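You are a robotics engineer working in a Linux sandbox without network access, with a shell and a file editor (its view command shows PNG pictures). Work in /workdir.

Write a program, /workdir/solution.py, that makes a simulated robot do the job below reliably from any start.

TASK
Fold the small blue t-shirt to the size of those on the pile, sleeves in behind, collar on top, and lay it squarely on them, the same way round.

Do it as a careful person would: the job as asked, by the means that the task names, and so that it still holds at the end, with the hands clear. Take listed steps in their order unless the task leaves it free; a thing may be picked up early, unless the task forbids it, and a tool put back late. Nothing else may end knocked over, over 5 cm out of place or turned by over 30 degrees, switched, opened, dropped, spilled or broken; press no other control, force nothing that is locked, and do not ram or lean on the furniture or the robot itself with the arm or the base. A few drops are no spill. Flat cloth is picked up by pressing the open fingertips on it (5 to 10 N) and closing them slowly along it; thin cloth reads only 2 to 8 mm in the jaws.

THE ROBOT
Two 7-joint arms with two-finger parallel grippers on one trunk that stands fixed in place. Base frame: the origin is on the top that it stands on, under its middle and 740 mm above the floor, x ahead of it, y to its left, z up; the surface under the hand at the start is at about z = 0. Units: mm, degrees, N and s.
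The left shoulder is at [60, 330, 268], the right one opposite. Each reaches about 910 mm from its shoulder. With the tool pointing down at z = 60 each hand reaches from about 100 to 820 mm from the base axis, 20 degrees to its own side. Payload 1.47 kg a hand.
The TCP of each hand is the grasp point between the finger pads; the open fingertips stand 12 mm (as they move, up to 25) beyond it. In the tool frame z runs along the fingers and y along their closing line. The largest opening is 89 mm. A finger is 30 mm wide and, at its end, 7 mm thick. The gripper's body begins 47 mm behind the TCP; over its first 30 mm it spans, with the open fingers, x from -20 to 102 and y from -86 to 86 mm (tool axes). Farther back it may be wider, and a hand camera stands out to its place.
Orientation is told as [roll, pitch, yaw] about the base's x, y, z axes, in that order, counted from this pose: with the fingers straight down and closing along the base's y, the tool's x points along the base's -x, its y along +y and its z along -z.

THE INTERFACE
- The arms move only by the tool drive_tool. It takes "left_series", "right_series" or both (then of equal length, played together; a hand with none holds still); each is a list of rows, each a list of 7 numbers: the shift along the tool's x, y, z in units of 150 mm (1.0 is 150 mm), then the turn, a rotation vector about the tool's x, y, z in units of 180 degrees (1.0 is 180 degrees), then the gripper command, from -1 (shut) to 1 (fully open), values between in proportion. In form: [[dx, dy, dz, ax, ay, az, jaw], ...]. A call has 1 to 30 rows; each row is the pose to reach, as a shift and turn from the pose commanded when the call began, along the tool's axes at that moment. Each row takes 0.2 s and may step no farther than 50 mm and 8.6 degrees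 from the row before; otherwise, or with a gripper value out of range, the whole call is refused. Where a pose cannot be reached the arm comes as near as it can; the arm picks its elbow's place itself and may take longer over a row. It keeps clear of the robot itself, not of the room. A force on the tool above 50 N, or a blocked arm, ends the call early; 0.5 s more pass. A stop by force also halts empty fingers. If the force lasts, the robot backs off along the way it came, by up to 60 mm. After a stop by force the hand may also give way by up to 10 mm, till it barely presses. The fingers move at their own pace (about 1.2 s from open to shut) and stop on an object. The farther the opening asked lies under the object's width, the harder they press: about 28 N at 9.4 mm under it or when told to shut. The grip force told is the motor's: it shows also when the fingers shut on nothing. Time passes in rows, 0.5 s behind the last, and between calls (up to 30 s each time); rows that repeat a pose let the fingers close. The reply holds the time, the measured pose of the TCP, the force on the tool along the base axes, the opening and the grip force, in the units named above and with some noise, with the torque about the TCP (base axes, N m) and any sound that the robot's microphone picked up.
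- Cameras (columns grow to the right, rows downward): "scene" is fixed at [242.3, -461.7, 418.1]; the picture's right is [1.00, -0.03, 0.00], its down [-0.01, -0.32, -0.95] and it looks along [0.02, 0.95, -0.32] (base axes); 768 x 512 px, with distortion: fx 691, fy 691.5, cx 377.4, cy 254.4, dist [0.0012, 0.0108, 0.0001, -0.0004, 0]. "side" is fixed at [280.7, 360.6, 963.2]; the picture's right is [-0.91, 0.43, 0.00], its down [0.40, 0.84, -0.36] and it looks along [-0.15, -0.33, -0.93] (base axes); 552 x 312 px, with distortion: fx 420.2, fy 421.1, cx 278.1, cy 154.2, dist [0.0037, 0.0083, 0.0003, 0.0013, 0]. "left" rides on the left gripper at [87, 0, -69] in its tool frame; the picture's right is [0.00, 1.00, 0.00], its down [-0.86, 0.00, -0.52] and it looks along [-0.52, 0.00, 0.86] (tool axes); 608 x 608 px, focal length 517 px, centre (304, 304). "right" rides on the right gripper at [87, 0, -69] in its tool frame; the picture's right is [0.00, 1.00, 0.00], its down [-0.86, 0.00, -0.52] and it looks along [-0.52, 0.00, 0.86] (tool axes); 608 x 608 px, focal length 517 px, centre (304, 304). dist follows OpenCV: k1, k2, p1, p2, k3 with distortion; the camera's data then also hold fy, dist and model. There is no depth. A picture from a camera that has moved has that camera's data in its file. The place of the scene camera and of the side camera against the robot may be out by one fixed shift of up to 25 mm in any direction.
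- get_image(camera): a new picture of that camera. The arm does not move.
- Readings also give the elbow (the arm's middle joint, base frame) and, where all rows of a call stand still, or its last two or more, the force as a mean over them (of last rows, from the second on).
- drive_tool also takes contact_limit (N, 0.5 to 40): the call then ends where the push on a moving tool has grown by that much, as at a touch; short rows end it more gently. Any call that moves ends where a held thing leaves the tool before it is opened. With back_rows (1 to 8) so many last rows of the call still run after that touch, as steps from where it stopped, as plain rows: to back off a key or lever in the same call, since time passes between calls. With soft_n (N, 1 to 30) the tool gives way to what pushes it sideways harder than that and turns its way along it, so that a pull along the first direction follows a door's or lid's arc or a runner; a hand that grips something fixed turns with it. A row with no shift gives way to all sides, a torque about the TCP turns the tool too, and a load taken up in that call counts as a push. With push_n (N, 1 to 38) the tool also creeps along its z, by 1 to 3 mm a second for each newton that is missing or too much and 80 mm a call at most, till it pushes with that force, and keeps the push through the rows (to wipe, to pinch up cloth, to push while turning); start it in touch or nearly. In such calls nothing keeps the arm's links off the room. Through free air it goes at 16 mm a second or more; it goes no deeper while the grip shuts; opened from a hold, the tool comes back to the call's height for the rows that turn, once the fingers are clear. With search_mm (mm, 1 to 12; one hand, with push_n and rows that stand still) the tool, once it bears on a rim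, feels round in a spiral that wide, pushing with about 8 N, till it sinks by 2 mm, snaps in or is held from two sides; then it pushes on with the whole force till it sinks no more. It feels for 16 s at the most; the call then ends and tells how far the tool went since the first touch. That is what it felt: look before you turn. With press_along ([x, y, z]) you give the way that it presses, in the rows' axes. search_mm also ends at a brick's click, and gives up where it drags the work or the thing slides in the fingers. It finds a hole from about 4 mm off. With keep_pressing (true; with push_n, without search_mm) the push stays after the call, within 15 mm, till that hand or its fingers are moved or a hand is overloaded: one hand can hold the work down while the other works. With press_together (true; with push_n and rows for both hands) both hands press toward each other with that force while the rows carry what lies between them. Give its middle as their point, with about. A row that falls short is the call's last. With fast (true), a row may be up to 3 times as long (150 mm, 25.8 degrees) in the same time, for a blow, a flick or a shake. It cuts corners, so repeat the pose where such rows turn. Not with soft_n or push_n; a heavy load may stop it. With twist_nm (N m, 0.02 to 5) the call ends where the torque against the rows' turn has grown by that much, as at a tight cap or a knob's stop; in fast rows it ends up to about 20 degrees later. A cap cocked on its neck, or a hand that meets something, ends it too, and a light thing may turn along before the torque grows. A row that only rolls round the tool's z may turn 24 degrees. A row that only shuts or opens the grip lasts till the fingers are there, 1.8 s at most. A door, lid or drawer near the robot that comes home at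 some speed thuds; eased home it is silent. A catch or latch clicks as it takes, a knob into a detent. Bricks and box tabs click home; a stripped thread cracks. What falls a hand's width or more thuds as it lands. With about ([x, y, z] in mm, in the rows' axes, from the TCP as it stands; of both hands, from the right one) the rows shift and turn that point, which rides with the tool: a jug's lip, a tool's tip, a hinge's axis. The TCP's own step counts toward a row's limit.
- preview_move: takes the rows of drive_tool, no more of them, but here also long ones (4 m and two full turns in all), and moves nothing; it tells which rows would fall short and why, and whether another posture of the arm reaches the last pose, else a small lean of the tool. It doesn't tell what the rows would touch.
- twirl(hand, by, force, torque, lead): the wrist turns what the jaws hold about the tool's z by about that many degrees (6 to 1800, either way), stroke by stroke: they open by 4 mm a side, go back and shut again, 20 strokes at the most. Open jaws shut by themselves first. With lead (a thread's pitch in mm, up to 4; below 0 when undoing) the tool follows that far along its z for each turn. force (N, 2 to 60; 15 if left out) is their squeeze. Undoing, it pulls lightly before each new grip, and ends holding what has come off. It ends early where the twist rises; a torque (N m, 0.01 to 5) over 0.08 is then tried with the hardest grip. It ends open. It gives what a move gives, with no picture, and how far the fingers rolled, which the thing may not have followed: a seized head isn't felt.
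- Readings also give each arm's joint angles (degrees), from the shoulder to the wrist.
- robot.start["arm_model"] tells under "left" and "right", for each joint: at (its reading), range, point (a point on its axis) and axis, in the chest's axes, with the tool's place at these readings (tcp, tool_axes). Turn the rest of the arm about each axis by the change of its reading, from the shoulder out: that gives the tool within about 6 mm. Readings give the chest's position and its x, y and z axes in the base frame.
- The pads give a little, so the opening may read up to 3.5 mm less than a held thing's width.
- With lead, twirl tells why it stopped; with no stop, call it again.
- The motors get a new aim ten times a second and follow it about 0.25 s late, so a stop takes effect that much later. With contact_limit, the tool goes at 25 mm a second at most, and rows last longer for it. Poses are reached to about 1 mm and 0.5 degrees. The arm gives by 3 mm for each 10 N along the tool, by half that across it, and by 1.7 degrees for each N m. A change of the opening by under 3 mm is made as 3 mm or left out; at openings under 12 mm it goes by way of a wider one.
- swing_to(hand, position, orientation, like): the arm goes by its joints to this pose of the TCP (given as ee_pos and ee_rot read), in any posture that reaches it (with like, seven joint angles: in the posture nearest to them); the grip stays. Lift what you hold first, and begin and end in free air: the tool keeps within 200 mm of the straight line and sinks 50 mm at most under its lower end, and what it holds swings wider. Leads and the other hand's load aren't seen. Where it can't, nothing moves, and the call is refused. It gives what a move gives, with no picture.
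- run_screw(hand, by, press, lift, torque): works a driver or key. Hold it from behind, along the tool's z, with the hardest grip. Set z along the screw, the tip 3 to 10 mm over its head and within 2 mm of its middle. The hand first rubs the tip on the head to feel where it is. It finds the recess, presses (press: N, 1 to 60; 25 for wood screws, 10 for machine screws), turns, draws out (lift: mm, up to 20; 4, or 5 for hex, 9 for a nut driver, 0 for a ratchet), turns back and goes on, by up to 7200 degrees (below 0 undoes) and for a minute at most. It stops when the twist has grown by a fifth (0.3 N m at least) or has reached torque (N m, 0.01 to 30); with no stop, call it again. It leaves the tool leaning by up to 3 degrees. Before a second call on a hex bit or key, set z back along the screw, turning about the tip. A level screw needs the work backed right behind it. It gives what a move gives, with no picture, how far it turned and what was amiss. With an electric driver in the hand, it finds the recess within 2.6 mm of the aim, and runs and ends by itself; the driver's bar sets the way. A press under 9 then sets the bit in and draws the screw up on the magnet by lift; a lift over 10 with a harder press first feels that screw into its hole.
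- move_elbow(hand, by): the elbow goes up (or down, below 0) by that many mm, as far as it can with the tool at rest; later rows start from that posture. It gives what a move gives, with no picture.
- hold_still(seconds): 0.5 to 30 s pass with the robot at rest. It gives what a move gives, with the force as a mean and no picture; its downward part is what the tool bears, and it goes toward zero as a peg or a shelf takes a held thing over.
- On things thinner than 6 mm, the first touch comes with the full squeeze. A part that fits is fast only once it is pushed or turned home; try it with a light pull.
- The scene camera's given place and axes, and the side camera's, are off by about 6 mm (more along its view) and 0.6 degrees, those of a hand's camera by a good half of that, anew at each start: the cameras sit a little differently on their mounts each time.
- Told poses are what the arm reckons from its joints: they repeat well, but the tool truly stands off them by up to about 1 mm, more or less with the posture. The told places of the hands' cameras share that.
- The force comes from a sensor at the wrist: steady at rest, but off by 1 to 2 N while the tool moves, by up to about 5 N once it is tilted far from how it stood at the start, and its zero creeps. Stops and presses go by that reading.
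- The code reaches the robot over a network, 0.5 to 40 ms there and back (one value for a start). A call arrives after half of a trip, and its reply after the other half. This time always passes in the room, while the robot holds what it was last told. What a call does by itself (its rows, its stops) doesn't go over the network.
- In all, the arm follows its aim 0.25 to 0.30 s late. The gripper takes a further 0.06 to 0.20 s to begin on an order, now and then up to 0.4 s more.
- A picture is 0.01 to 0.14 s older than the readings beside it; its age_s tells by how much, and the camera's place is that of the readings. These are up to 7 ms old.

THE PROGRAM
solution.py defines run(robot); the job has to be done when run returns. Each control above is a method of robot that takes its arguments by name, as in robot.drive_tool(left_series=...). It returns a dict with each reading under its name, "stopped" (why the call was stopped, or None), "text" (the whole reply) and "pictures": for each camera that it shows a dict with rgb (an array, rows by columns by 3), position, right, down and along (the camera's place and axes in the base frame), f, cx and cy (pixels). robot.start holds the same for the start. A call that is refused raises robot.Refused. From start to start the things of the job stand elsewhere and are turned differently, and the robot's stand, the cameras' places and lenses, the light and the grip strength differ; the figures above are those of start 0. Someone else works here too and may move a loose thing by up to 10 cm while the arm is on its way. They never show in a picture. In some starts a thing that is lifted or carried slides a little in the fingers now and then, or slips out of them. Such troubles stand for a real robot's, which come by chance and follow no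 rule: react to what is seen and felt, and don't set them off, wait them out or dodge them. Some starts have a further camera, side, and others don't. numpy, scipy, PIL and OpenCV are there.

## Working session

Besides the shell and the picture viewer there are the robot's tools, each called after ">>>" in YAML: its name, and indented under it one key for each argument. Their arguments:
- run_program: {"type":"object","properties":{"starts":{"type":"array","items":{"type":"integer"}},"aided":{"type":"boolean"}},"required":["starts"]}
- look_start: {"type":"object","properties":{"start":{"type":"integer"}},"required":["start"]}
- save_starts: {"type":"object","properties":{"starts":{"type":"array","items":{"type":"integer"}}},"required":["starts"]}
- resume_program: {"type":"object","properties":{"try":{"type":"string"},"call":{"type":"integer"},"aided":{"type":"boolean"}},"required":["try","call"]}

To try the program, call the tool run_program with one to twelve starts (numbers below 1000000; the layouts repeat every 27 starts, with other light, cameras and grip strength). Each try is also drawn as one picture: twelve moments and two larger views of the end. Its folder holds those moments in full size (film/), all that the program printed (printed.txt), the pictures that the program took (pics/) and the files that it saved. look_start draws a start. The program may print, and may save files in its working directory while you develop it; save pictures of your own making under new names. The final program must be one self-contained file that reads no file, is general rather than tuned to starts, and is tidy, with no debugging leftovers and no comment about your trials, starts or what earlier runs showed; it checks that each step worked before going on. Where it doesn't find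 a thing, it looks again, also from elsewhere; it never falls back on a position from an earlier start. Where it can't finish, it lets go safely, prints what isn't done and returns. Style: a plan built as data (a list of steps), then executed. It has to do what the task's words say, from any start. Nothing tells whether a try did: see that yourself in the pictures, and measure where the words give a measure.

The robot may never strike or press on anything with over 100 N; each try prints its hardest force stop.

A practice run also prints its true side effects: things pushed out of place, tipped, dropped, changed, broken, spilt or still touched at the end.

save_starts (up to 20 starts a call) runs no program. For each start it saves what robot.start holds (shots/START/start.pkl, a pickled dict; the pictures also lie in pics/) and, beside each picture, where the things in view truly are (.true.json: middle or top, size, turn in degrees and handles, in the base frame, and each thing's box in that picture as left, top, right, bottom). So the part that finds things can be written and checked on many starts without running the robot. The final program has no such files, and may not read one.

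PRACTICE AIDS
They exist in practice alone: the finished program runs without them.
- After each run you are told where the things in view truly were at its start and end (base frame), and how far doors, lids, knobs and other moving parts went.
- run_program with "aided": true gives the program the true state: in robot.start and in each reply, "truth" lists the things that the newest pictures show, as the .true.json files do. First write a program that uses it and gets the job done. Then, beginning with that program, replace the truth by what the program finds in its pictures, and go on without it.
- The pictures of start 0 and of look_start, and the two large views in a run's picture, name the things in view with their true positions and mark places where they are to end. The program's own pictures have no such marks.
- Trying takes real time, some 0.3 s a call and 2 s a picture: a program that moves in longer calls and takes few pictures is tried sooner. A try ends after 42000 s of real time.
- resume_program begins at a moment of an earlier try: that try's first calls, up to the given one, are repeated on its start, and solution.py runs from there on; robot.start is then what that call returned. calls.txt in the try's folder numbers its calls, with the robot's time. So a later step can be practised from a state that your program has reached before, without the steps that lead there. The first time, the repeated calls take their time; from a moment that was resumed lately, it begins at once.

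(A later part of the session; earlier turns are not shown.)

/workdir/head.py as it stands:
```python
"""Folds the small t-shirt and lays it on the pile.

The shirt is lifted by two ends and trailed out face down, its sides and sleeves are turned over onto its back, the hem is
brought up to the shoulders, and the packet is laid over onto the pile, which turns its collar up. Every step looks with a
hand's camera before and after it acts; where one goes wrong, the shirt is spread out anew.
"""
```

View /workdir/tmp/s.png

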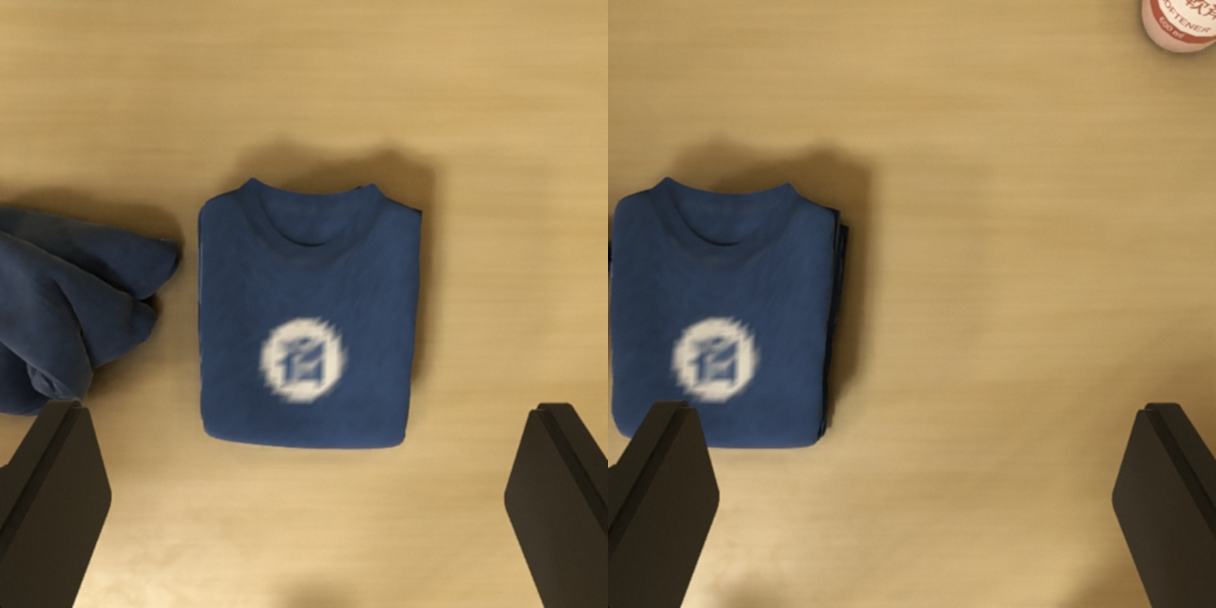

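```bash
cd /workdir && ls && wc -l head.py base.py top.py plan.py folds.py job.py && cat job.py
```

```text
air.py
base.py
dev.py
e1.py
e2.py
e3.py
e4.py
e5.py
e6.py
e7.py
ex.py
fake.py
fin.py
final.sh
folds.py
head.py
job.py
kin.py
lib0.py
log.txt
mk.sh
mv.py
old
old10
old2
old3
old4
old5
old6
old7
old8
old9
pics
plan.py
runs
sheet.py
shots
sm.py
solution.py
start0
stg.py
sub.py
summ.py
tmp
top.py
tv.py
var.py
vis0.py
    7 head.py
  244 base.py
  127 top.py
  199 plan.py
  343 folds.py
  642 job.py
 1562 total


HIGH, CLOSE = 680.0, 480.0
TIGHT, TOO_TIGHT = -12.0, -24.0
BRISKLY = {"step": 100, "turn": 22, "fast": True}
TIME_LIMIT, TIME_TO_REDO = 620.0, 200.0
MOST_SETBACKS = 6


def backed(p, by):
    """The pose drawn back along the fingers."""
    return np.r_[p[:3] - by * axes_of(p)[:, 2], p[3:]]


class Pile:
    """A folded shirt's rectangle at the height of its top, with the frame at its collar."""

    def __init__(self, view, patch, height):
        self.height = height
        corners = cv2.boxPoints(cv2.minAreaRect(outline(patch).astype(np.float32))).astype(float)
        short, long = sorted((corners[1] - corners[0], corners[2] - corners[1]), key=norm)
        self.width, self.length, self.middle = norm(short), norm(long), corners.mean(0)
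        self.fullness = patch.sum() * CELL ** 2 / (self.width * self.length)
        logo = patches(ndimage.binary_fill_holes(cv2.morphologyEx(view.logo(patch).astype(np.uint8), cv2.MORPH_CLOSE, disc(4))), 1200)
        self.print = logo[0] if logo else None
        self.logo = GRID[logo[0]].mean(0) if logo else None
        if logo and long @ (self.logo - self.middle) > 0:
            long = -long
        self.frame = Frame(self.middle + long / 2, heading(long))

    def corners(self, margin=0.0):
        u, v = self.width / 2 + margin, self.length + margin
        return self.frame.to_table([(u, -margin), (u, v), (-u, v), (-u, -margin)])

    def shade(self, view):
        """The cells that the pile covers in a view of the table."""
        foot = self.corners(9)
        top = view.eye[:2] + (foot - view.eye[:2]) * view.eye[2] / (view.eye[2] - self.height)
        return filled(cv2.convexHull(np.vstack([foot, top]).astype(np.float32))[:, 0])

    def fault(self, view, patch, its_print, offset):
        """What is wrong with a shirt that has been laid on the pile with its print that far out of place, or None."""
        profile, down, across = Profile(patch, self.frame), np.arange(44, self.length - 20, 4), np.arange(-64, 65, 4)
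        edges = [profile.side(side, down) - self.width / 2 for side in (1, -1)] + [profile.bottom(across) - self.length]
        bulges = [edge - np.maximum(ndimage.grey_opening(edge, 23, mode="nearest"), 0) for edge in edges]
        u, v = np.moveaxis(self.frame.from_table(GRID) - offset - (0, PRINT_DOWN), -1, 0)
        chest = (depth_in(patch) > 20) & (depth_in(its_print) < -9) & (np.abs(u) < 68) & (v > -63) & (v < 47)
        creases = (view.creases() & chest).sum() * CELL ** 2
        print('FINAL print', round(its_print.sum() / self.print.sum(), 2), 'creases', creases, 'over', round(overhang(patch, self.frame, self.width, self.length), 1), [(round(np.median(e)), round(e.max())) for e in edges], 'bulges', [round(b.max()) for b in bulges])  #D
        faults = {
            "the shirt is creased": its_print.sum() < 0.8 * self.print.sum() or creases > 560,
            "the shirt lies askew": np.abs(offset - (0, -10)).max() > 29 or overhang(patch, self.frame, self.width, self.length) > 27,
            "the shirt is too wide": np.median(edges[0]) + np.median(edges[1]) > 28,
            "a part of the shirt sticks out": max(bulge.max() for bulge in bulges) > 15,
        }
        return next((fault for fault, found in faults.items() if found), None)


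class Job:
    def __init__(self, robot):
        self.arms = Arms(robot)
        self.top = self.room = self.pile = self.frame = self.patch = self.packet = self.shirt_at = self.print_at = None
        self.seen_from = self.last_lay = self.expected = self.way_back = self.sides = None
        self.face_up = True
        self.on_pile = self.stacked = self.taut = False
        self.sites, self.misses = {}, 0

    def time_left(self):
        return TIME_LIMIT - self.arms.reply["time_s"]

    # Moving

    def move(self, paths, **options):
        stopped = self.arms.go(paths, **options)
        if stopped:
            raise (Miss if "blocked" in stopped else Setback)(stopped)

    def route(self, goals):
        """The way for the empty hands to their goals, one after the other or by their own sides if they would meet."""
        at = dict(self.arms.at)
        goals = {**at, **goals}
        ahead = {h: changed(p, xy=(max(p[0], 360), p[1]), z=max(p[2], 330)) for h, p in at.items()}
        routes = [[goals], *([{**at, h: goals[h]}, goals] for h in HANDS), [PARKED, goals]]
        routes += [[{**at, h: PARKED[h]}, PARKED, goals] for h in HANDS] + [[PARKED, {**PARKED, h: goals[h]}, goals] for h in HANDS]
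        routes += [[ahead, {**ahead, h: PARKED[h]}, PARKED, goals] for h in HANDS]
        routes = [{h: [stop[h] for stop in route] for h in HANDS} for route in routes]
        tried = []
        for route in sorted(routes, key=lambda route: 2 * len(route["left"]) - min(self.spare(route), 12)):
            tried.append((self.arms.shortfall(route), route))
            if tried[-1][0] == 0:
                break
        return min(tried, key=lambda entry: entry[0])[1]

    def spare(self, route):
        """The least room that the arms have on a route."""
        stops = {h: [self.arms.at[h]] + route[h] for h in HANDS}
        poses = {h: np.vstack([np.linspace(a, b, 16)[1:-1] for a, b in zip(way, way[1:])]) for h, way in stops.items()}
        return self.room.ease_of_both(poses).min()

    def follow(self, route):
        """Goes briskly where there is room, and gently where it is tight."""
        if self.spare(route) <= 0: print('GENTLY', round(self.spare(route)))  #D
        self.arms.go(route, **(BRISKLY if self.spare(route) > 0 else {"step": 36}))

    def travel(self, route):
        self.follow(route)
        if max(norm(self.arms.position(h) - route[h][-1][:3]) for h in HANDS) > 15:
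            raise Miss("the hands do not get where they should")

    def park(self):
        for _ in range(3):
            self.follow(self.route(PARKED))
            for hand in HANDS:
                self.arms.straighten(hand)
            if all(map(self.arms.parked, HANDS)):
                return
        raise Setback("the hands cannot be drawn back")

    def choose(self, ways, least=TOO_TIGHT):
        """The roomiest of the ways that the robot can follow: the route to its start and its paths, or None."""
        tried = []
        for spare, paths in ways:
            if spare < least or len(tried) == 4 or (tried and tried[-1][0] == 0):
                break
            above = {h: changed(backed(path[0], 20), z=path[0][2] + 110, opening=JAWS) for h, path in paths.items()}
            route = self.route({**PARKED, **above})
            short = self.arms.shortfall({h: route[h] + paths.get(h, [])[:-1] for h in HANDS})
            print('FIT', round(spare), short, {h: np.round([p[0], p[-1]]).astype(int).tolist() for h, p in paths.items()})  #D
            tried.append((short, route, paths))
        best = min(tried, key=lambda entry: entry[0], default=(np.inf,))
        if best[0] >= 14: print('NOWAY', round(ways[0][0]), best[0])  #D
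        return best[1:] if best[0] < 14 else None

    def pinch(self, way, jaws=JAWS, thickness=4.0, force=6.0):
        """Takes the cloth where the paths begin and returns the rest of them; a hand that misses while the other holds tries farther in."""
        if way is None:
            raise Setback("the arms have no room for the next move")
        route, paths = way
        jaws, force = jaws + 8 * min(self.misses, 2), min(force + self.misses, 9)
        grips = {h: path[0] for h, path in paths.items()}
        self.travel(route)
        self.seen_from, self.way_back = None, [{h: changed(grip, z=grip[2] + 25) for h, grip in grips.items()}]
        self.gather({h: [changed(backed(grip, thickness + 7), opening=jaws)] for h, grip in grips.items()}, thickness, force)
        for hand, grip in grips.items():
            if len(grips) == 2 and not self.holding([hand]) and self.holding([OTHER[hand]]):
                print('AGAIN', hand)  #D
                above = backed(changed(grip, xy=grip[:2] + 5 * unit(grips[OTHER[hand]][:2] - grip[:2])), thickness + 9)
                self.gather({hand: [above, changed(above, opening=jaws + 14)]}, thickness, min(force + 1, 9))
        if not self.holding(paths):
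            self.misses += 1
            raise Miss("the fingers catch no cloth")
        self.misses = 0
        return {h: path[1:] for h, path in paths.items()}

    def gather(self, approach, thickness, force):
        """Presses the parted fingertips on the cloth and shuts them along it."""
        self.move(approach, step=40)
        still = 4 + int(thickness // 20) * 8
        self.move({h: [self.arms.at[h]] * still + [changed(self.arms.at[h], opening=0)] for h in approach}, push_n=force)

    def holding(self, hands):
        return all(self.arms.opening(hand) >= 1.0 for hand in hands)

    def allow_for_grips(self, paths, usual, rate):
        """A grip that is thicker than usual has gathered more cloth: its path ends earlier, by rate for each mm."""
        mean = np.mean([self.arms.opening(hand) for hand in paths])
        eased = {}
        for hand, path in paths.items():
            less = np.clip(rate * (0.7 * self.arms.opening(hand) + 0.3 * mean - usual), -10, 28)
            back = less * unit(path[-2][:2] - path[-1][:2])
            eased[hand] = [changed(p, xy=p[:2] + min(i / (len(path) - 2), 1) * back) for i, p in enumerate(path)]
            print('GRIP', hand, self.arms.opening(hand), round(less))  #D
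        return eased

    def carry(self, paths, step):
        """Carries the cloth along the paths and remembers the way."""
        self.move({h: [changed(p, opening=0) for p in path] for h, path in paths.items()}, step=step)
        self.way_back += [dict(zip(paths, stop)) for stop in zip(*paths.values())]

    def apart(self, by, rise=0.0):
        """The hands' poses, so much farther from each other."""
        at = self.arms.at
        way = unit(at["left"][:2] - at["right"][:2])
        return {h: changed(at[h], xy=at[h][:2] + SIDE[h] * by / 2 * way, z=at[h][2] + rise) for h in HANDS}

    def draw_taut(self, widest):
        """Moves the hands apart until the cloth between them pulls; returns how far apart to keep the fingertips."""
        at = self.arms.at
        self.taut = True
        taut = self.arms.go(self.apart(max(widest - norm(at["left"][:2] - at["right"][:2]), 10)), step=10, contact_limit=2.0)
        left, right = (at[h][:3] + FINGERTIP * axes_of(at[h])[:, 2] for h in HANDS)
        return norm(left - right) - (8 if taut else 0)

    def put_down(self, paths, step):
        self.carry({h: path[:-1] for h, path in paths.items()}, step)
        self.release(paths)

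    def release(self, paths):
        """Parts the fingers, brushes on to the paths' ends, rises and parks."""
        self.way_back = None
        self.arms.go({h: [path[-2], path[-1], changed(path[-1], z=path[-1][2] + 30), changed(path[-1], z=path[-1][2] + 110)]
                      for h, path in paths.items()}, step=42)
        if self.taut:
            self.come_free()
        self.park()

    def come_free(self):
        """Taut cloth may stay hooked on parted fingers: gives it slack, and feels that the hands can move apart."""
        for _ in range(3):
            self.arms.go(self.apart(-50, rise=30))
            if not self.arms.go(self.apart(100), contact_limit=5.0):
                break
            print('HOOKED')  #D
            self.arms.go(self.apart(-60, rise=90))
        self.taut = False

    def let_go(self):
        """Takes what the hands hold back down to where they got it, opens them and parks them."""
        at, stops, self.way_back = self.arms.at, self.way_back, None
        if stops:
            self.arms.go({h: [changed(stop[h], opening=0) for stop in stops[::-1]] for h in stops[0]})
            self.arms.go({h: changed(at[h], opening=JAWS) for h in stops[0]})
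        self.arms.go({h: changed(at[h], z=max(at[h][2] + 30, 200), opening=max(at[h][6], JAWS)) for h in HANDS})
        if self.taut:
            self.come_free()
        if self.room:
            self.park()

    # Looking

    def look(self, xy, height):
        """A picture from straight above, by the hand of that side."""
        hand = "left" if xy[1] > 40 else "right"
        nearest, farthest = (300, 480) if height > CLOSE else (200, 600)
        x = np.clip(xy[0], nearest, min(farthest, self.room.wall - 110))
        self.travel(self.route({**PARKED, hand: eye([x, xy[1], height], 0, 0)}))
        return self.arms.picture(hand)

    def look_at_whole(self, xy, z):
        """A close view that shows the whole patch of cloth next to xy."""
        for height in (CLOSE, CLOSE, HIGH):
            view = View(self.look(xy, height), z)
            found = patches(view.cloth, 6000)
            if found:
                patch = min(found, key=lambda p: norm(GRID[p] - xy).min())
                middle = GRID[patch].mean(0)
                if view.whole(patch) and norm(middle - xy) < 45:
                    return view, patch
                xy = middle
        return None, None

    def find_shirt(self, height, z):
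        """Looks for the shirt where it was last, then all over the table, until all of it has been seen."""
        if self.seen_from == height:
            return
        views, xy, asked = [], self.shirt_at, height
        elsewhere = [(380, 10), (380, 300), (380, -280)]
        for _ in range(7):
            views.append(View(self.look(xy, height), z))
            seen = np.any([v.seen for v in views], axis=0)
            found = patches(merged(views, [v.cloth & ~self.pile.shade(v) for v in views]), 9000)
            if not found and not elsewhere:
                break
            if not found:
                xy, height = elsewhere.pop(0), HIGH
                continue
            self.patch = ndimage.binary_fill_holes(found[0])
            self.shirt_at = GRID[self.patch].mean(0)
            cut = (depth_in(self.patch) > -5) & ~seen
            if not cut.any() or len(views) > 3:
                pale = merged(views, [v.logo(self.patch & v.cloth) for v in views])
                self.print_at = GRID[pale].mean(0) if pale.sum() * CELL ** 2 > 250 else None
                self.seen_from = asked
                return
            xy, height = (GRID[cut].mean(0) + self.shirt_at) / 2, HIGH
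        raise Setback("the shirt is not to be seen")

    def find_pile(self, xy):
        view, patch = self.look_at_whole(xy, self.pile.height if self.pile else 60.0)
        if view is None:
            return None
        pile = Pile(view, patch, self.pile.height if self.pile else 60.0)
< truncated lines 339-429 >
...tems()}, 48)
        width = self.draw_taut(widest) if self.holding(HANDS) else HEM_GRIP
        spins = {h: self.arms.at[h][3] for h in HANDS}
        spare, paths = self.room.fit(lay.paths(width), spins, pinch=False)
        while spare < 0 and width > HEM_GRIP + 10:
            width -= 20
            spare, paths = self.room.fit(lay.paths(width), spins, pinch=False)
        print('LAY', 0, round(width), spare)  #D
        if spare < TOO_TIGHT:
            raise Setback("there is no room to lay the shirt out")
        self.shirt_at, self.last_lay = lay.frame.to_table((0, 235)), lay
        self.put_down(paths, 48)

    def move_to_site(self, xy, z, thickness):
        """One hand lifts the shirt at one place and puts it down where there is room."""
        site = self.site(0).to_table((0, 180))
        ridge = heading(site - xy) + 90
        path = [pose(xy, z, ridge), pose(xy, z + 330, ridge)] + Frame(site, ridge - 90).path([(0, 0, z + 330), (0, 30, 40)], 90, brush=5)
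        self.put_down(self.pinch(self.choose(self.room.ways(shared(path))), jaws=60, thickness=thickness), 40)
        self.shirt_at, self.last_lay, self.expected = site, None, None

    # The steps: each looks, and tells that it is done or else makes one more attempt

    def survey(self, attempt):
        shift = 60 * attempt
        wide = {"left": eye([380 + shift, 300, HIGH], 0, 0), "right": eye([380 + shift, -280, HIGH], 0, 0)}
        self.move({h: [changed(self.arms.at[h], xy=wide[h][:2] + [40, 0], z=420, spin=0.6 * self.arms.at[h][3]), wide[h]] for h in HANDS},
                  step=90, turn=20, fast=True)
        views = [View(self.arms.picture(hand), 0) for hand in HANDS]
        self.move({"left": eye([380, 10 + shift, HIGH], 0, 0), "right": PARKED["right"]}, step=100, fast=True)
        views.append(View(self.arms.picture("left"), 0))
        cloth = np.any([v.cloth for v in views], axis=0) & np.all([v.cloth | ~v.seen for v in views], axis=0)
        found = sorted(patches(cloth, 3000), key=lambda p: GRID[p].mean(0)[1])
        if not found:
            return False
        self.top = bare_top(views, cloth)
        self.room = Room(self.top, cloth, 70.0)
        pile = next(filter(None, (self.find_pile(GRID[patch].mean(0)) for patch in found)), None)
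        if pile is None:
            self.park()
            return False
        self.take_pile(pile)
        print('PILE', self.pile.middle, self.pile.frame.angle, self.pile.width, self.pile.length, self.pile.height, self.pile.fullness, 'wall', self.room.wall)  #D
        loose = patches(cloth & ~filled(pile.corners(20)), 3000)
        self.shirt_at = GRID[loose[0] if loose else self.top].mean(0)
        return True

    def take_pile(self, pile):
        self.pile, self.room = pile, Room(self.top, filled(pile.corners(7)), pile.height + 12)

    def clear_pile(self, attempt):
        """Takes the shirt off the pile if it has come to lie badly there."""
        if not self.on_pile:
            return True
        if self.misses < 2:
            self.move_to_site(self.pile.middle, self.pile.height + 8, 35)
        self.on_pile = self.stacked = False
        self.take_pile(self.find_pile(self.pile.middle) or self.pile)
        return True

    def spread(self, attempt):
        """Lifts the shirt by two ends and lays it out, until it lies flat and face down where it can be folded."""
        self.find_shirt(HIGH if self.last_lay else CLOSE, 5.0)
        match, share = best_match(self.patch, self.expected, self.print_at)
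        self.frame, misfit = lying_open(self.patch, match)
        if self.print_at is not None or misfit < 2:
            self.face_up = self.print_at is not None
        profile = Profile(self.patch, self.frame)
        sleeves = min(profile.side(side, np.arange(50, 216, 2.0)).max() for side in (1, -1)) - HALF_WIDTH
        print('STATE', self.patch.sum() * 4, round(share, 2), 'up' if self.face_up else 'down', self.print_at is not None, self.frame.origin, round(self.frame.angle), 'misfit', round(misfit, 2), 'sleeves', sleeves)  #D
        if misfit < 1 and not self.face_up and (sleeves > 14 or attempt > 3):
            merits = {side: side_merit(self.room, self.frame, side) for side in (1, -1)}
            print('MERIT', round(hem_merit(self.room, self.frame)), merits, np.array(folding_merit(self.room, self.frame)))  #D
            if min(merits.values()) > -6 and hem_merit(self.room, self.frame) > TOO_TIGHT + 4:
                self.sides, self.last_lay = sorted(merits, key=lambda side: min(merits[side], 15)), None
                return True
        if self.time_left() < 0:
            raise Setback("the time is up")
        ring = outline(self.patch)
        stuck = self.misses >= 3 or (attempt % 6 == 5 and misfit > 2 and share < 0.45 + 0.02 * attempt)
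        edges = [] if stuck else self.edges_to_lift(ring, match if share > 0.42 else None)
        if not (any(self.lay_out_by_edge(*edge, face_up) for face_up in (False, True) for edge in edges) or self.lay_out_by_tips(ring)):
            self.move_to_site(self.shirt_at, 0, 35)
        return False

    def draw_sleeves(self, attempt):
        """Takes the cuffs and draws the sleeves out flat."""
        self.find_shirt(HIGH, 5.0)
        self.frame = lying_open(self.patch, self.frame)[0]
        profile = Profile(self.patch, self.frame)
        cuffs = {side: profile.cuff(side) for side in (1, -1)}
        self.report(); print('CUFFS', cuffs)  #D
        if attempt == 2 or min(cuff[0] for cuff in cuffs.values()) > CUFF[0] - (55 if attempt else 16):
            return True
        way = self.choose(self.room.ways(shared(*(cuff_path(self.frame, side, cuff) for side, cuff in cuffs.items()))), TIGHT)
        if way:
            paths = self.pinch(way)
            self.carry({hand: path[:1] for hand, path in paths.items()}, 20)
            self.arms.go({hand: changed(path[1], opening=0) for hand, path in paths.items()}, step=5, contact_limit=1.0)
            self.release({hand: np.array(path[1:]) + np.r_[self.arms.at[hand][:2] - path[1][:2], np.zeros(5)] for hand, path in paths.items()})
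        return False

    def fold_side(self, attempt, rank):
        """Turns the sleeve and the hem's corner over together, or one after the other where the arms are in each other's way.

        The side with less room goes first, and is folded in farther since the other one presses it outward."""
        profile, side, crease = self.find_edges(), self.sides[rank], self.pile.width / 2 + (-6, 2)[rank]
        hem = profile.bottom(side * (profile.side(side, 370) - 25))
        cuff, corner = profile.cuff(side), np.array([profile.side(side, hem - 30), hem])
        self.report(); print('SIDE', side, 'crease', round(crease), 'cuff', cuff, 'corner', corner)  #D
        sleeve_out, corner_out = cuff[0] > self.pile.width / 2 + 39, corner[0] > self.pile.width / 2 + 15
        if not sleeve_out and not corner_out:
            off = profile.side(side, np.arange(70, 231, 10)) - self.pile.width / 2
            if np.abs(off).max() > 27 or profile.bottom(0) < LENGTH - 60:
                raise Setback("the side is not folded straight")
            return True
        sleeves, corners = side_paths(self.frame, side, crease, cuff, corner)
        if not corner_out:
            sleeves = side_paths(self.frame, side, crease - 14, cuff, corner)[0]
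        choices = [(pair, TIGHT) for pair in product(sleeves, corners[:2]) if sleeve_out and corner_out and not attempt]
        choices += [([path], least) for least in (0, TIGHT, TOO_TIGHT) for path in (corners if corner_out else sleeves)]
        way = next(filter(None, (self.choose(self.room.ways(shared(*paths)), least) for paths, least in choices)), None)
        self.shirt_at = self.frame.to_table((0, 230))
        self.put_down(self.allow_for_grips(self.pinch(way), 3.0, 14), 30)
        return False

    def fold_hem(self, attempt):
        """Both hands take the hem up to the shoulders."""
        profile = self.find_edges()
        if profile.bottom(0) < 0.75 * LENGTH:
            self.find_packet()
            return True
        left, right = (profile.side(side, profile.bottom(0) - 30) for side in (1, -1))
        middle, half = (left - right) / 2, max(left + right - 54, HEM_SPACING) / 2
        self.report()  #D
        grips = [(u, profile.bottom(u)) for u in (middle + half, middle - half)]
        paths = hem_paths(self.frame, grips, self.pile.length - 6, profile.middle() - middle)
        way = self.choose(self.room.ways([paths], leans=MORE_LEANS), TIGHT / 2 if attempt else 0)
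        if way is None:
            self.draw_forward(profile.top(0))
        else:
            self.shirt_at = self.frame.to_table((0, 112))
            self.put_down(self.allow_for_grips(self.pinch(way, thickness=10, force=8), 2.8, 14), 36)
        return False

    def draw_forward(self, neck):
        """Draws the shirt away from the trunk by its collar, to make room at the hem."""
        path = self.frame.path([(0, neck + INSET, 0), (0, neck + INSET - 6, 12), (0, neck + INSET - 36, 10)], 90, brush=6)
        self.put_down(self.pinch(self.choose(self.room.ways(shared(path), leans=MORE_LEANS))), 20)
        self.frame = self.frame.shifted((0, -48))

    def turn_round(self, attempt):
        """Turns the packet on the table so that, laid over, it has its collar where those on the pile have theirs."""
        self.find_packet()
        angle = self.pile.frame.angle + 180
        if abs(wrap(self.frame.angle - angle)) < 50:
            return True
        for path, expected in self.packet.turns(self.room, angle)[:4]:
            print('TURN', expected.origin, expected.angle)  #D
            way = self.choose(self.room.ways(shared(path)), TIGHT)
            if way:
                paths = self.pinch(way, jaws=FOLD_JAWS, thickness=14, force=8)
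                self.frame = expected
                self.put_down(paths, 36)
                return False
        raise Setback("there is no room to turn the shirt")

    def way_to_pile(self):
        """The way for both hands, upright if they can; where one cannot follow to the end, they lay the shirt short of its place."""
        ways = []
        for short, slants in product((0, 20, 45, 85, 125), ((0, 0), (20, 0), (0, 20), (40, 0), (0, 40))):
            price = 0.1 * short + 0.15 * sum(slants)
            if all(way[0] < 5 - price for way in ways):
                share = {h: self.packet.transfer(self.pile, h, slant, short) for h, slant in zip(HANDS, slants)}
                ways += [(min(spare, 5) - price, paths) for spare, paths in self.room.ways([share], leans=MORE_LEANS, twisting=0.4)]
                print('WAY', short, slants, round(ways[-4][0]))  #D
        return self.choose(sorted(ways, key=lambda way: -way[0]), TIGHT - 8)

    def stack(self, attempt):
        """Both hands lift the packet by its fold and lay it over onto the pile."""
        if self.stacked:
            return True
        self.find_packet()
        self.take_pile(self.find_pile(self.pile.middle) or self.pile)
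        paths = self.allow_for_grips(self.pinch(self.way_to_pile(), jaws=FOLD_JAWS, thickness=14, force=8), 5.5, 7)
        for first, last, step in ((0, 2, 36), (2, 3, 36), (3, -1, 30)):
            try:
                self.carry({h: path[first:last] for h, path in paths.items()}, step)
                if last == 3:
                    self.move({hand: [self.arms.at[hand]] * 2 for hand in paths})
                    self.arms.picture('scene')  #D
            finally:
                self.on_pile = first > 0 and not any(self.holding([hand]) for hand in paths)
            if last > 0 and not self.holding(paths):
                raise Setback("the folded shirt has slipped out of the fingers")
        self.on_pile = self.stacked = True
        self.release(paths)
        return False

    def settle(self, attempt):
        """Draws the shirt by its fold into its place if it lies short of that, and checks how it lies."""
        pile = self.pile
        view, patch = self.look_at_whole(pile.middle, pile.height + 25)
        self.arms.picture('scene')  #D
        shirt = None if view is None else Pile(view, patch, pile.height + 25)
        if shirt is None or shirt.logo is None:
            raise Setback("the shirt's print does not show on the pile")
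        offset = pile.frame.from_table(shirt.logo) - (0, PRINT_DOWN + (pile.length - self.packet.length) / 2)
        print('OFF', offset)  #D
        if offset[1] > -37 or attempt == 2:
            fault = pile.fault(view, patch, shirt.print, offset)
            if fault:
                raise Setback(fault)
            self.park()
            return True
        grip, z = (pile.length + self.packet.length) / 2 + offset[1] - 3, pile.height + 12
        pull = max(0.9 * (-offset[1] - 35), 8)
        path = pile.frame.path([(0, grip, z), (0, grip + 6, z + 12), (0, grip + pull, z + 14)], 90)
        way = self.choose(self.room.ways(shared(path), leans=MORE_LEANS, twisting=0.4))
        self.put_down(self.pinch(way, jaws=FOLD_JAWS, thickness=20, force=8), 24)
        return False


# What to do, by which step with which arguments, and how many attempts it is given.
PLAN = [
    ("find the shirt and the pile", Job.survey, (), 3),
    ("keep the pile clear", Job.clear_pile, (), 4),
    ("spread the shirt out face down", Job.spread, (), 14),
    ("draw the sleeves out", Job.draw_sleeves, (), 3),
    ("fold one side and its sleeve in", Job.fold_side, (0,), 6),
    ("fold the other side and its sleeve in", Job.fold_side, (1,), 6),
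    ("fold the hem up", Job.fold_hem, (), 4),
    ("turn the folded shirt round", Job.turn_round, (), 4),
    ("lay the shirt on the pile", Job.stack, (), 4),
    ("draw it into place", Job.settle, (), 3),
]
BEGIN_AGAIN = 1


def complete(job, step, arguments, attempts):
    for attempt in range(attempts):
        try:
            if step(job, attempt, *arguments):
                return
        except Miss:
            print('MISS', sys.exc_info()[1])  #D
            job.let_go()
    raise Setback("it does not work out")


def run(robot):
    job, at, setbacks = Job(robot), 0, 0
    while at < len(PLAN):
        name, step, arguments, attempts = PLAN[at]
        print('STEP', name)  #D
        try:
            complete(job, step, arguments, attempts)
            at += 1
        except Exception as trouble:
            print('SETBACK', name, trouble, traceback.format_exc() if not isinstance(trouble, Setback) else '')  #D
            print(f"Could not {name}: {trouble}.")
            setbacks += 1
            try:
                job.let_go()
            except (Setback, robot.Refused) as more:
                print(f"The hands could not be parked: {more}.")
            if at < BEGIN_AGAIN or setbacks > MOST_SETBACKS or job.time_left() < (TIME_TO_REDO if job.on_pile else 0):
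                print("Not done: " + "; ".join(entry[0] for entry in PLAN[at:]) + ".")
                return
            at = BEGIN_AGAIN
```

```bash
cd /workdir && sed -n 272,372p job.py
```

```text
                self.print_at = GRID[pale].mean(0) if pale.sum() * CELL ** 2 > 250 else None
                self.seen_from = asked
                return
            xy, height = (GRID[cut].mean(0) + self.shirt_at) / 2, HIGH
        raise Setback("the shirt is not to be seen")

    def find_pile(self, xy):
        view, patch = self.look_at_whole(xy, self.pile.height if self.pile else 60.0)
        if view is None:
            return None
        pile = Pile(view, patch, self.pile.height if self.pile else 60.0)
        if pile.fullness < 0.85 or pile.logo is None:
            return None
        if self.pile:
            return pile
        aside = View(self.look(view.eye[:2] + [0, 160 if view.eye[1] < -150 or view.eye[1] > 40 else -160], CLOSE), 60.0)
        again = [Pile(aside, p, 60.0).logo for p in patches(aside.cloth, 6000)]
        shifts = [logo - pile.logo for logo in again if logo is not None and norm(logo - pile.logo) < 35]
        base = aside.eye[:2] - view.eye[:2]
        height = view.eye[2] - (view.eye[2] - 60.0) / (1 - shifts[0] @ base / (base @ base)) if shifts else 60.0
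        view = View(view.picture, height)
        return Pile(view, min(patches(view.cloth, 6000), key=lambda p: norm(GRID[p] - pile.middle).min()), height)

    def find_edges(self):
        """Fits the frame to the sides that still lie open, or else to those that are folded in at the chest."""
        self.find_shirt(HIGH, 5.0)
        profile, v = Profile(self.patch, self.frame), np.arange(230, 400, 10)
        lying = {side: HALF_WIDTH for side in (1, -1) if np.median(profile.side(side, v)) > HALF_WIDTH - 16}
        folded = {side: None for side in (1, -1) if profile.side(side, 130) < HALF_WIDTH - 25}
        if lying or folded:
            self.frame = settled(self.patch, self.frame, lying or folded, (230, 400) if lying else (60, 230))
        return Profile(self.patch, self.frame)

    def find_packet(self):
        self.shirt_at = self.frame.to_table((0, 112))
        self.find_shirt(CLOSE, 12.0)
        middle, _, angle = cv2.minAreaRect(outline(self.patch).astype(np.float32))
        frame = Frame(middle, self.frame.angle + wrap(4 * (angle - self.frame.angle)) / 4).shifted((0, -110))
        self.packet = packet = Packet(self.patch, squared(self.patch, frame))
        self.frame = packet.frame
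        self.report(); print('PACKET', packet.width, packet.length, round(packet.fullness, 2), round(packet.overhang, 1))  #D
        wider, longer = packet.width - self.pile.width, packet.length - self.pile.length
        if not (-20 < wider < 27 and -20 < longer < 30) or packet.fullness < 0.87 or packet.overhang > 16:
            raise Setback("the folded shirt is out of shape")

    # Spreading out

    def site(self, angle):
        """The best place for folding with the collar pointing about that way."""
        if angle not in self.sites:
            self.sites[angle] = site = self.room.site(FOOTPRINT, lambda f: site_merit(self.room, f), angle, self.shirt_at)
            print('SITE', site.origin, round(site.angle), np.array(site_merit(self.room, site)))  #D
        return self.sites[angle]

    def edges_to_lift(self, ring, match):
        """The edges that the shirt may be lifted by, the most promising first, each with whether it is the hem."""
        def held(edge):
            return self.last_lay is not None and self.last_lay.held(edge)
        edges = [((a, b), True) for _, a, b in straight_edges(ring)
                 if not held((a, b)) and (match is None or match.from_table((a + b) / 2)[1] > LENGTH - 70)][:1]
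        if match:
            ends = [(*nearest_corners(ring, match, corner), is_hem) for corner, is_hem in ((HALF_SHAPE[-1], True), (SHOULDER, False))]
            edges += [(edge, is_hem) for edge, _, is_hem in sorted(ends, key=lambda end: end[1] + 90 * held(end[0]))]
        elif self.last_lay:
            edges.append((end_corners(ring, -self.last_lay.frame.axes[1]), True))
        return [(edge, is_hem) for edge, is_hem in edges if norm(edge[0] - edge[1]) > 165]

    def lay_out_by_edge(self, edge, is_hem, face_up):
        """Takes the hem or the shoulders by their corners and lays the shirt out with that face showing."""
        grips = edge_grips(self.patch, *edge)
        wearers = grips[::-1] if self.face_up == is_hem else grips
        for angle, hands in [(0, wearers[::-1] if is_hem else wearers)] if face_up else [(0, wearers), (180, wearers[::-1])]:
            if hands[0][1] - hands[1][1] < -120:
                continue
            lay = Lay(self.site(angle), by_hem=is_hem or face_up)
            print('HEM' if is_hem else 'SHOULDERS', angle, face_up, *edge)  #D
            way = self.choose(lay.ways(self.room, *hands))
            if way:
                self.lay_out(lay, self.pinch(way), 2 * HALF_WIDTH + (10 if is_hem else 60))
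                self.face_up, self.expected = face_up, lay.frame.angle + (0 if is_hem else 180)
                return True
        return False

    def lay_out_by_tips(self, ring):
        """Takes two tips that lie well apart."""
        def merit(pair):
            return -abs(norm(pair[0][0] - pair[1][0]) - 320) - 0.3 * (pair[0][2] + pair[1][2])
        lay = Lay(self.site(0))
        pairs = sorted(combinations(tips(ring, widest=160), 2), key=merit, reverse=True)
        for pair in pairs[self.misses // 2:]:
            grips = sorted((pose(place + 20 * inward, 0, heading(inward)) for place, inward, _ in pair), key=lambda p: -p[1])
            print('TIPS', pair[0][0], pair[1][0])  #D
            way = self.choose(lay.ways(self.room, *grips), TIGHT - 6)
            if way:
                self.lay_out(lay, self.pinch(way, jaws=50, thickness=8), 400)
                self.face_up, self.expected = True, None
                return True
        return False

    def lay_out(self, lay, paths, widest):
        """Lifts the pinched shirt, draws it taut and lays it out."""
```

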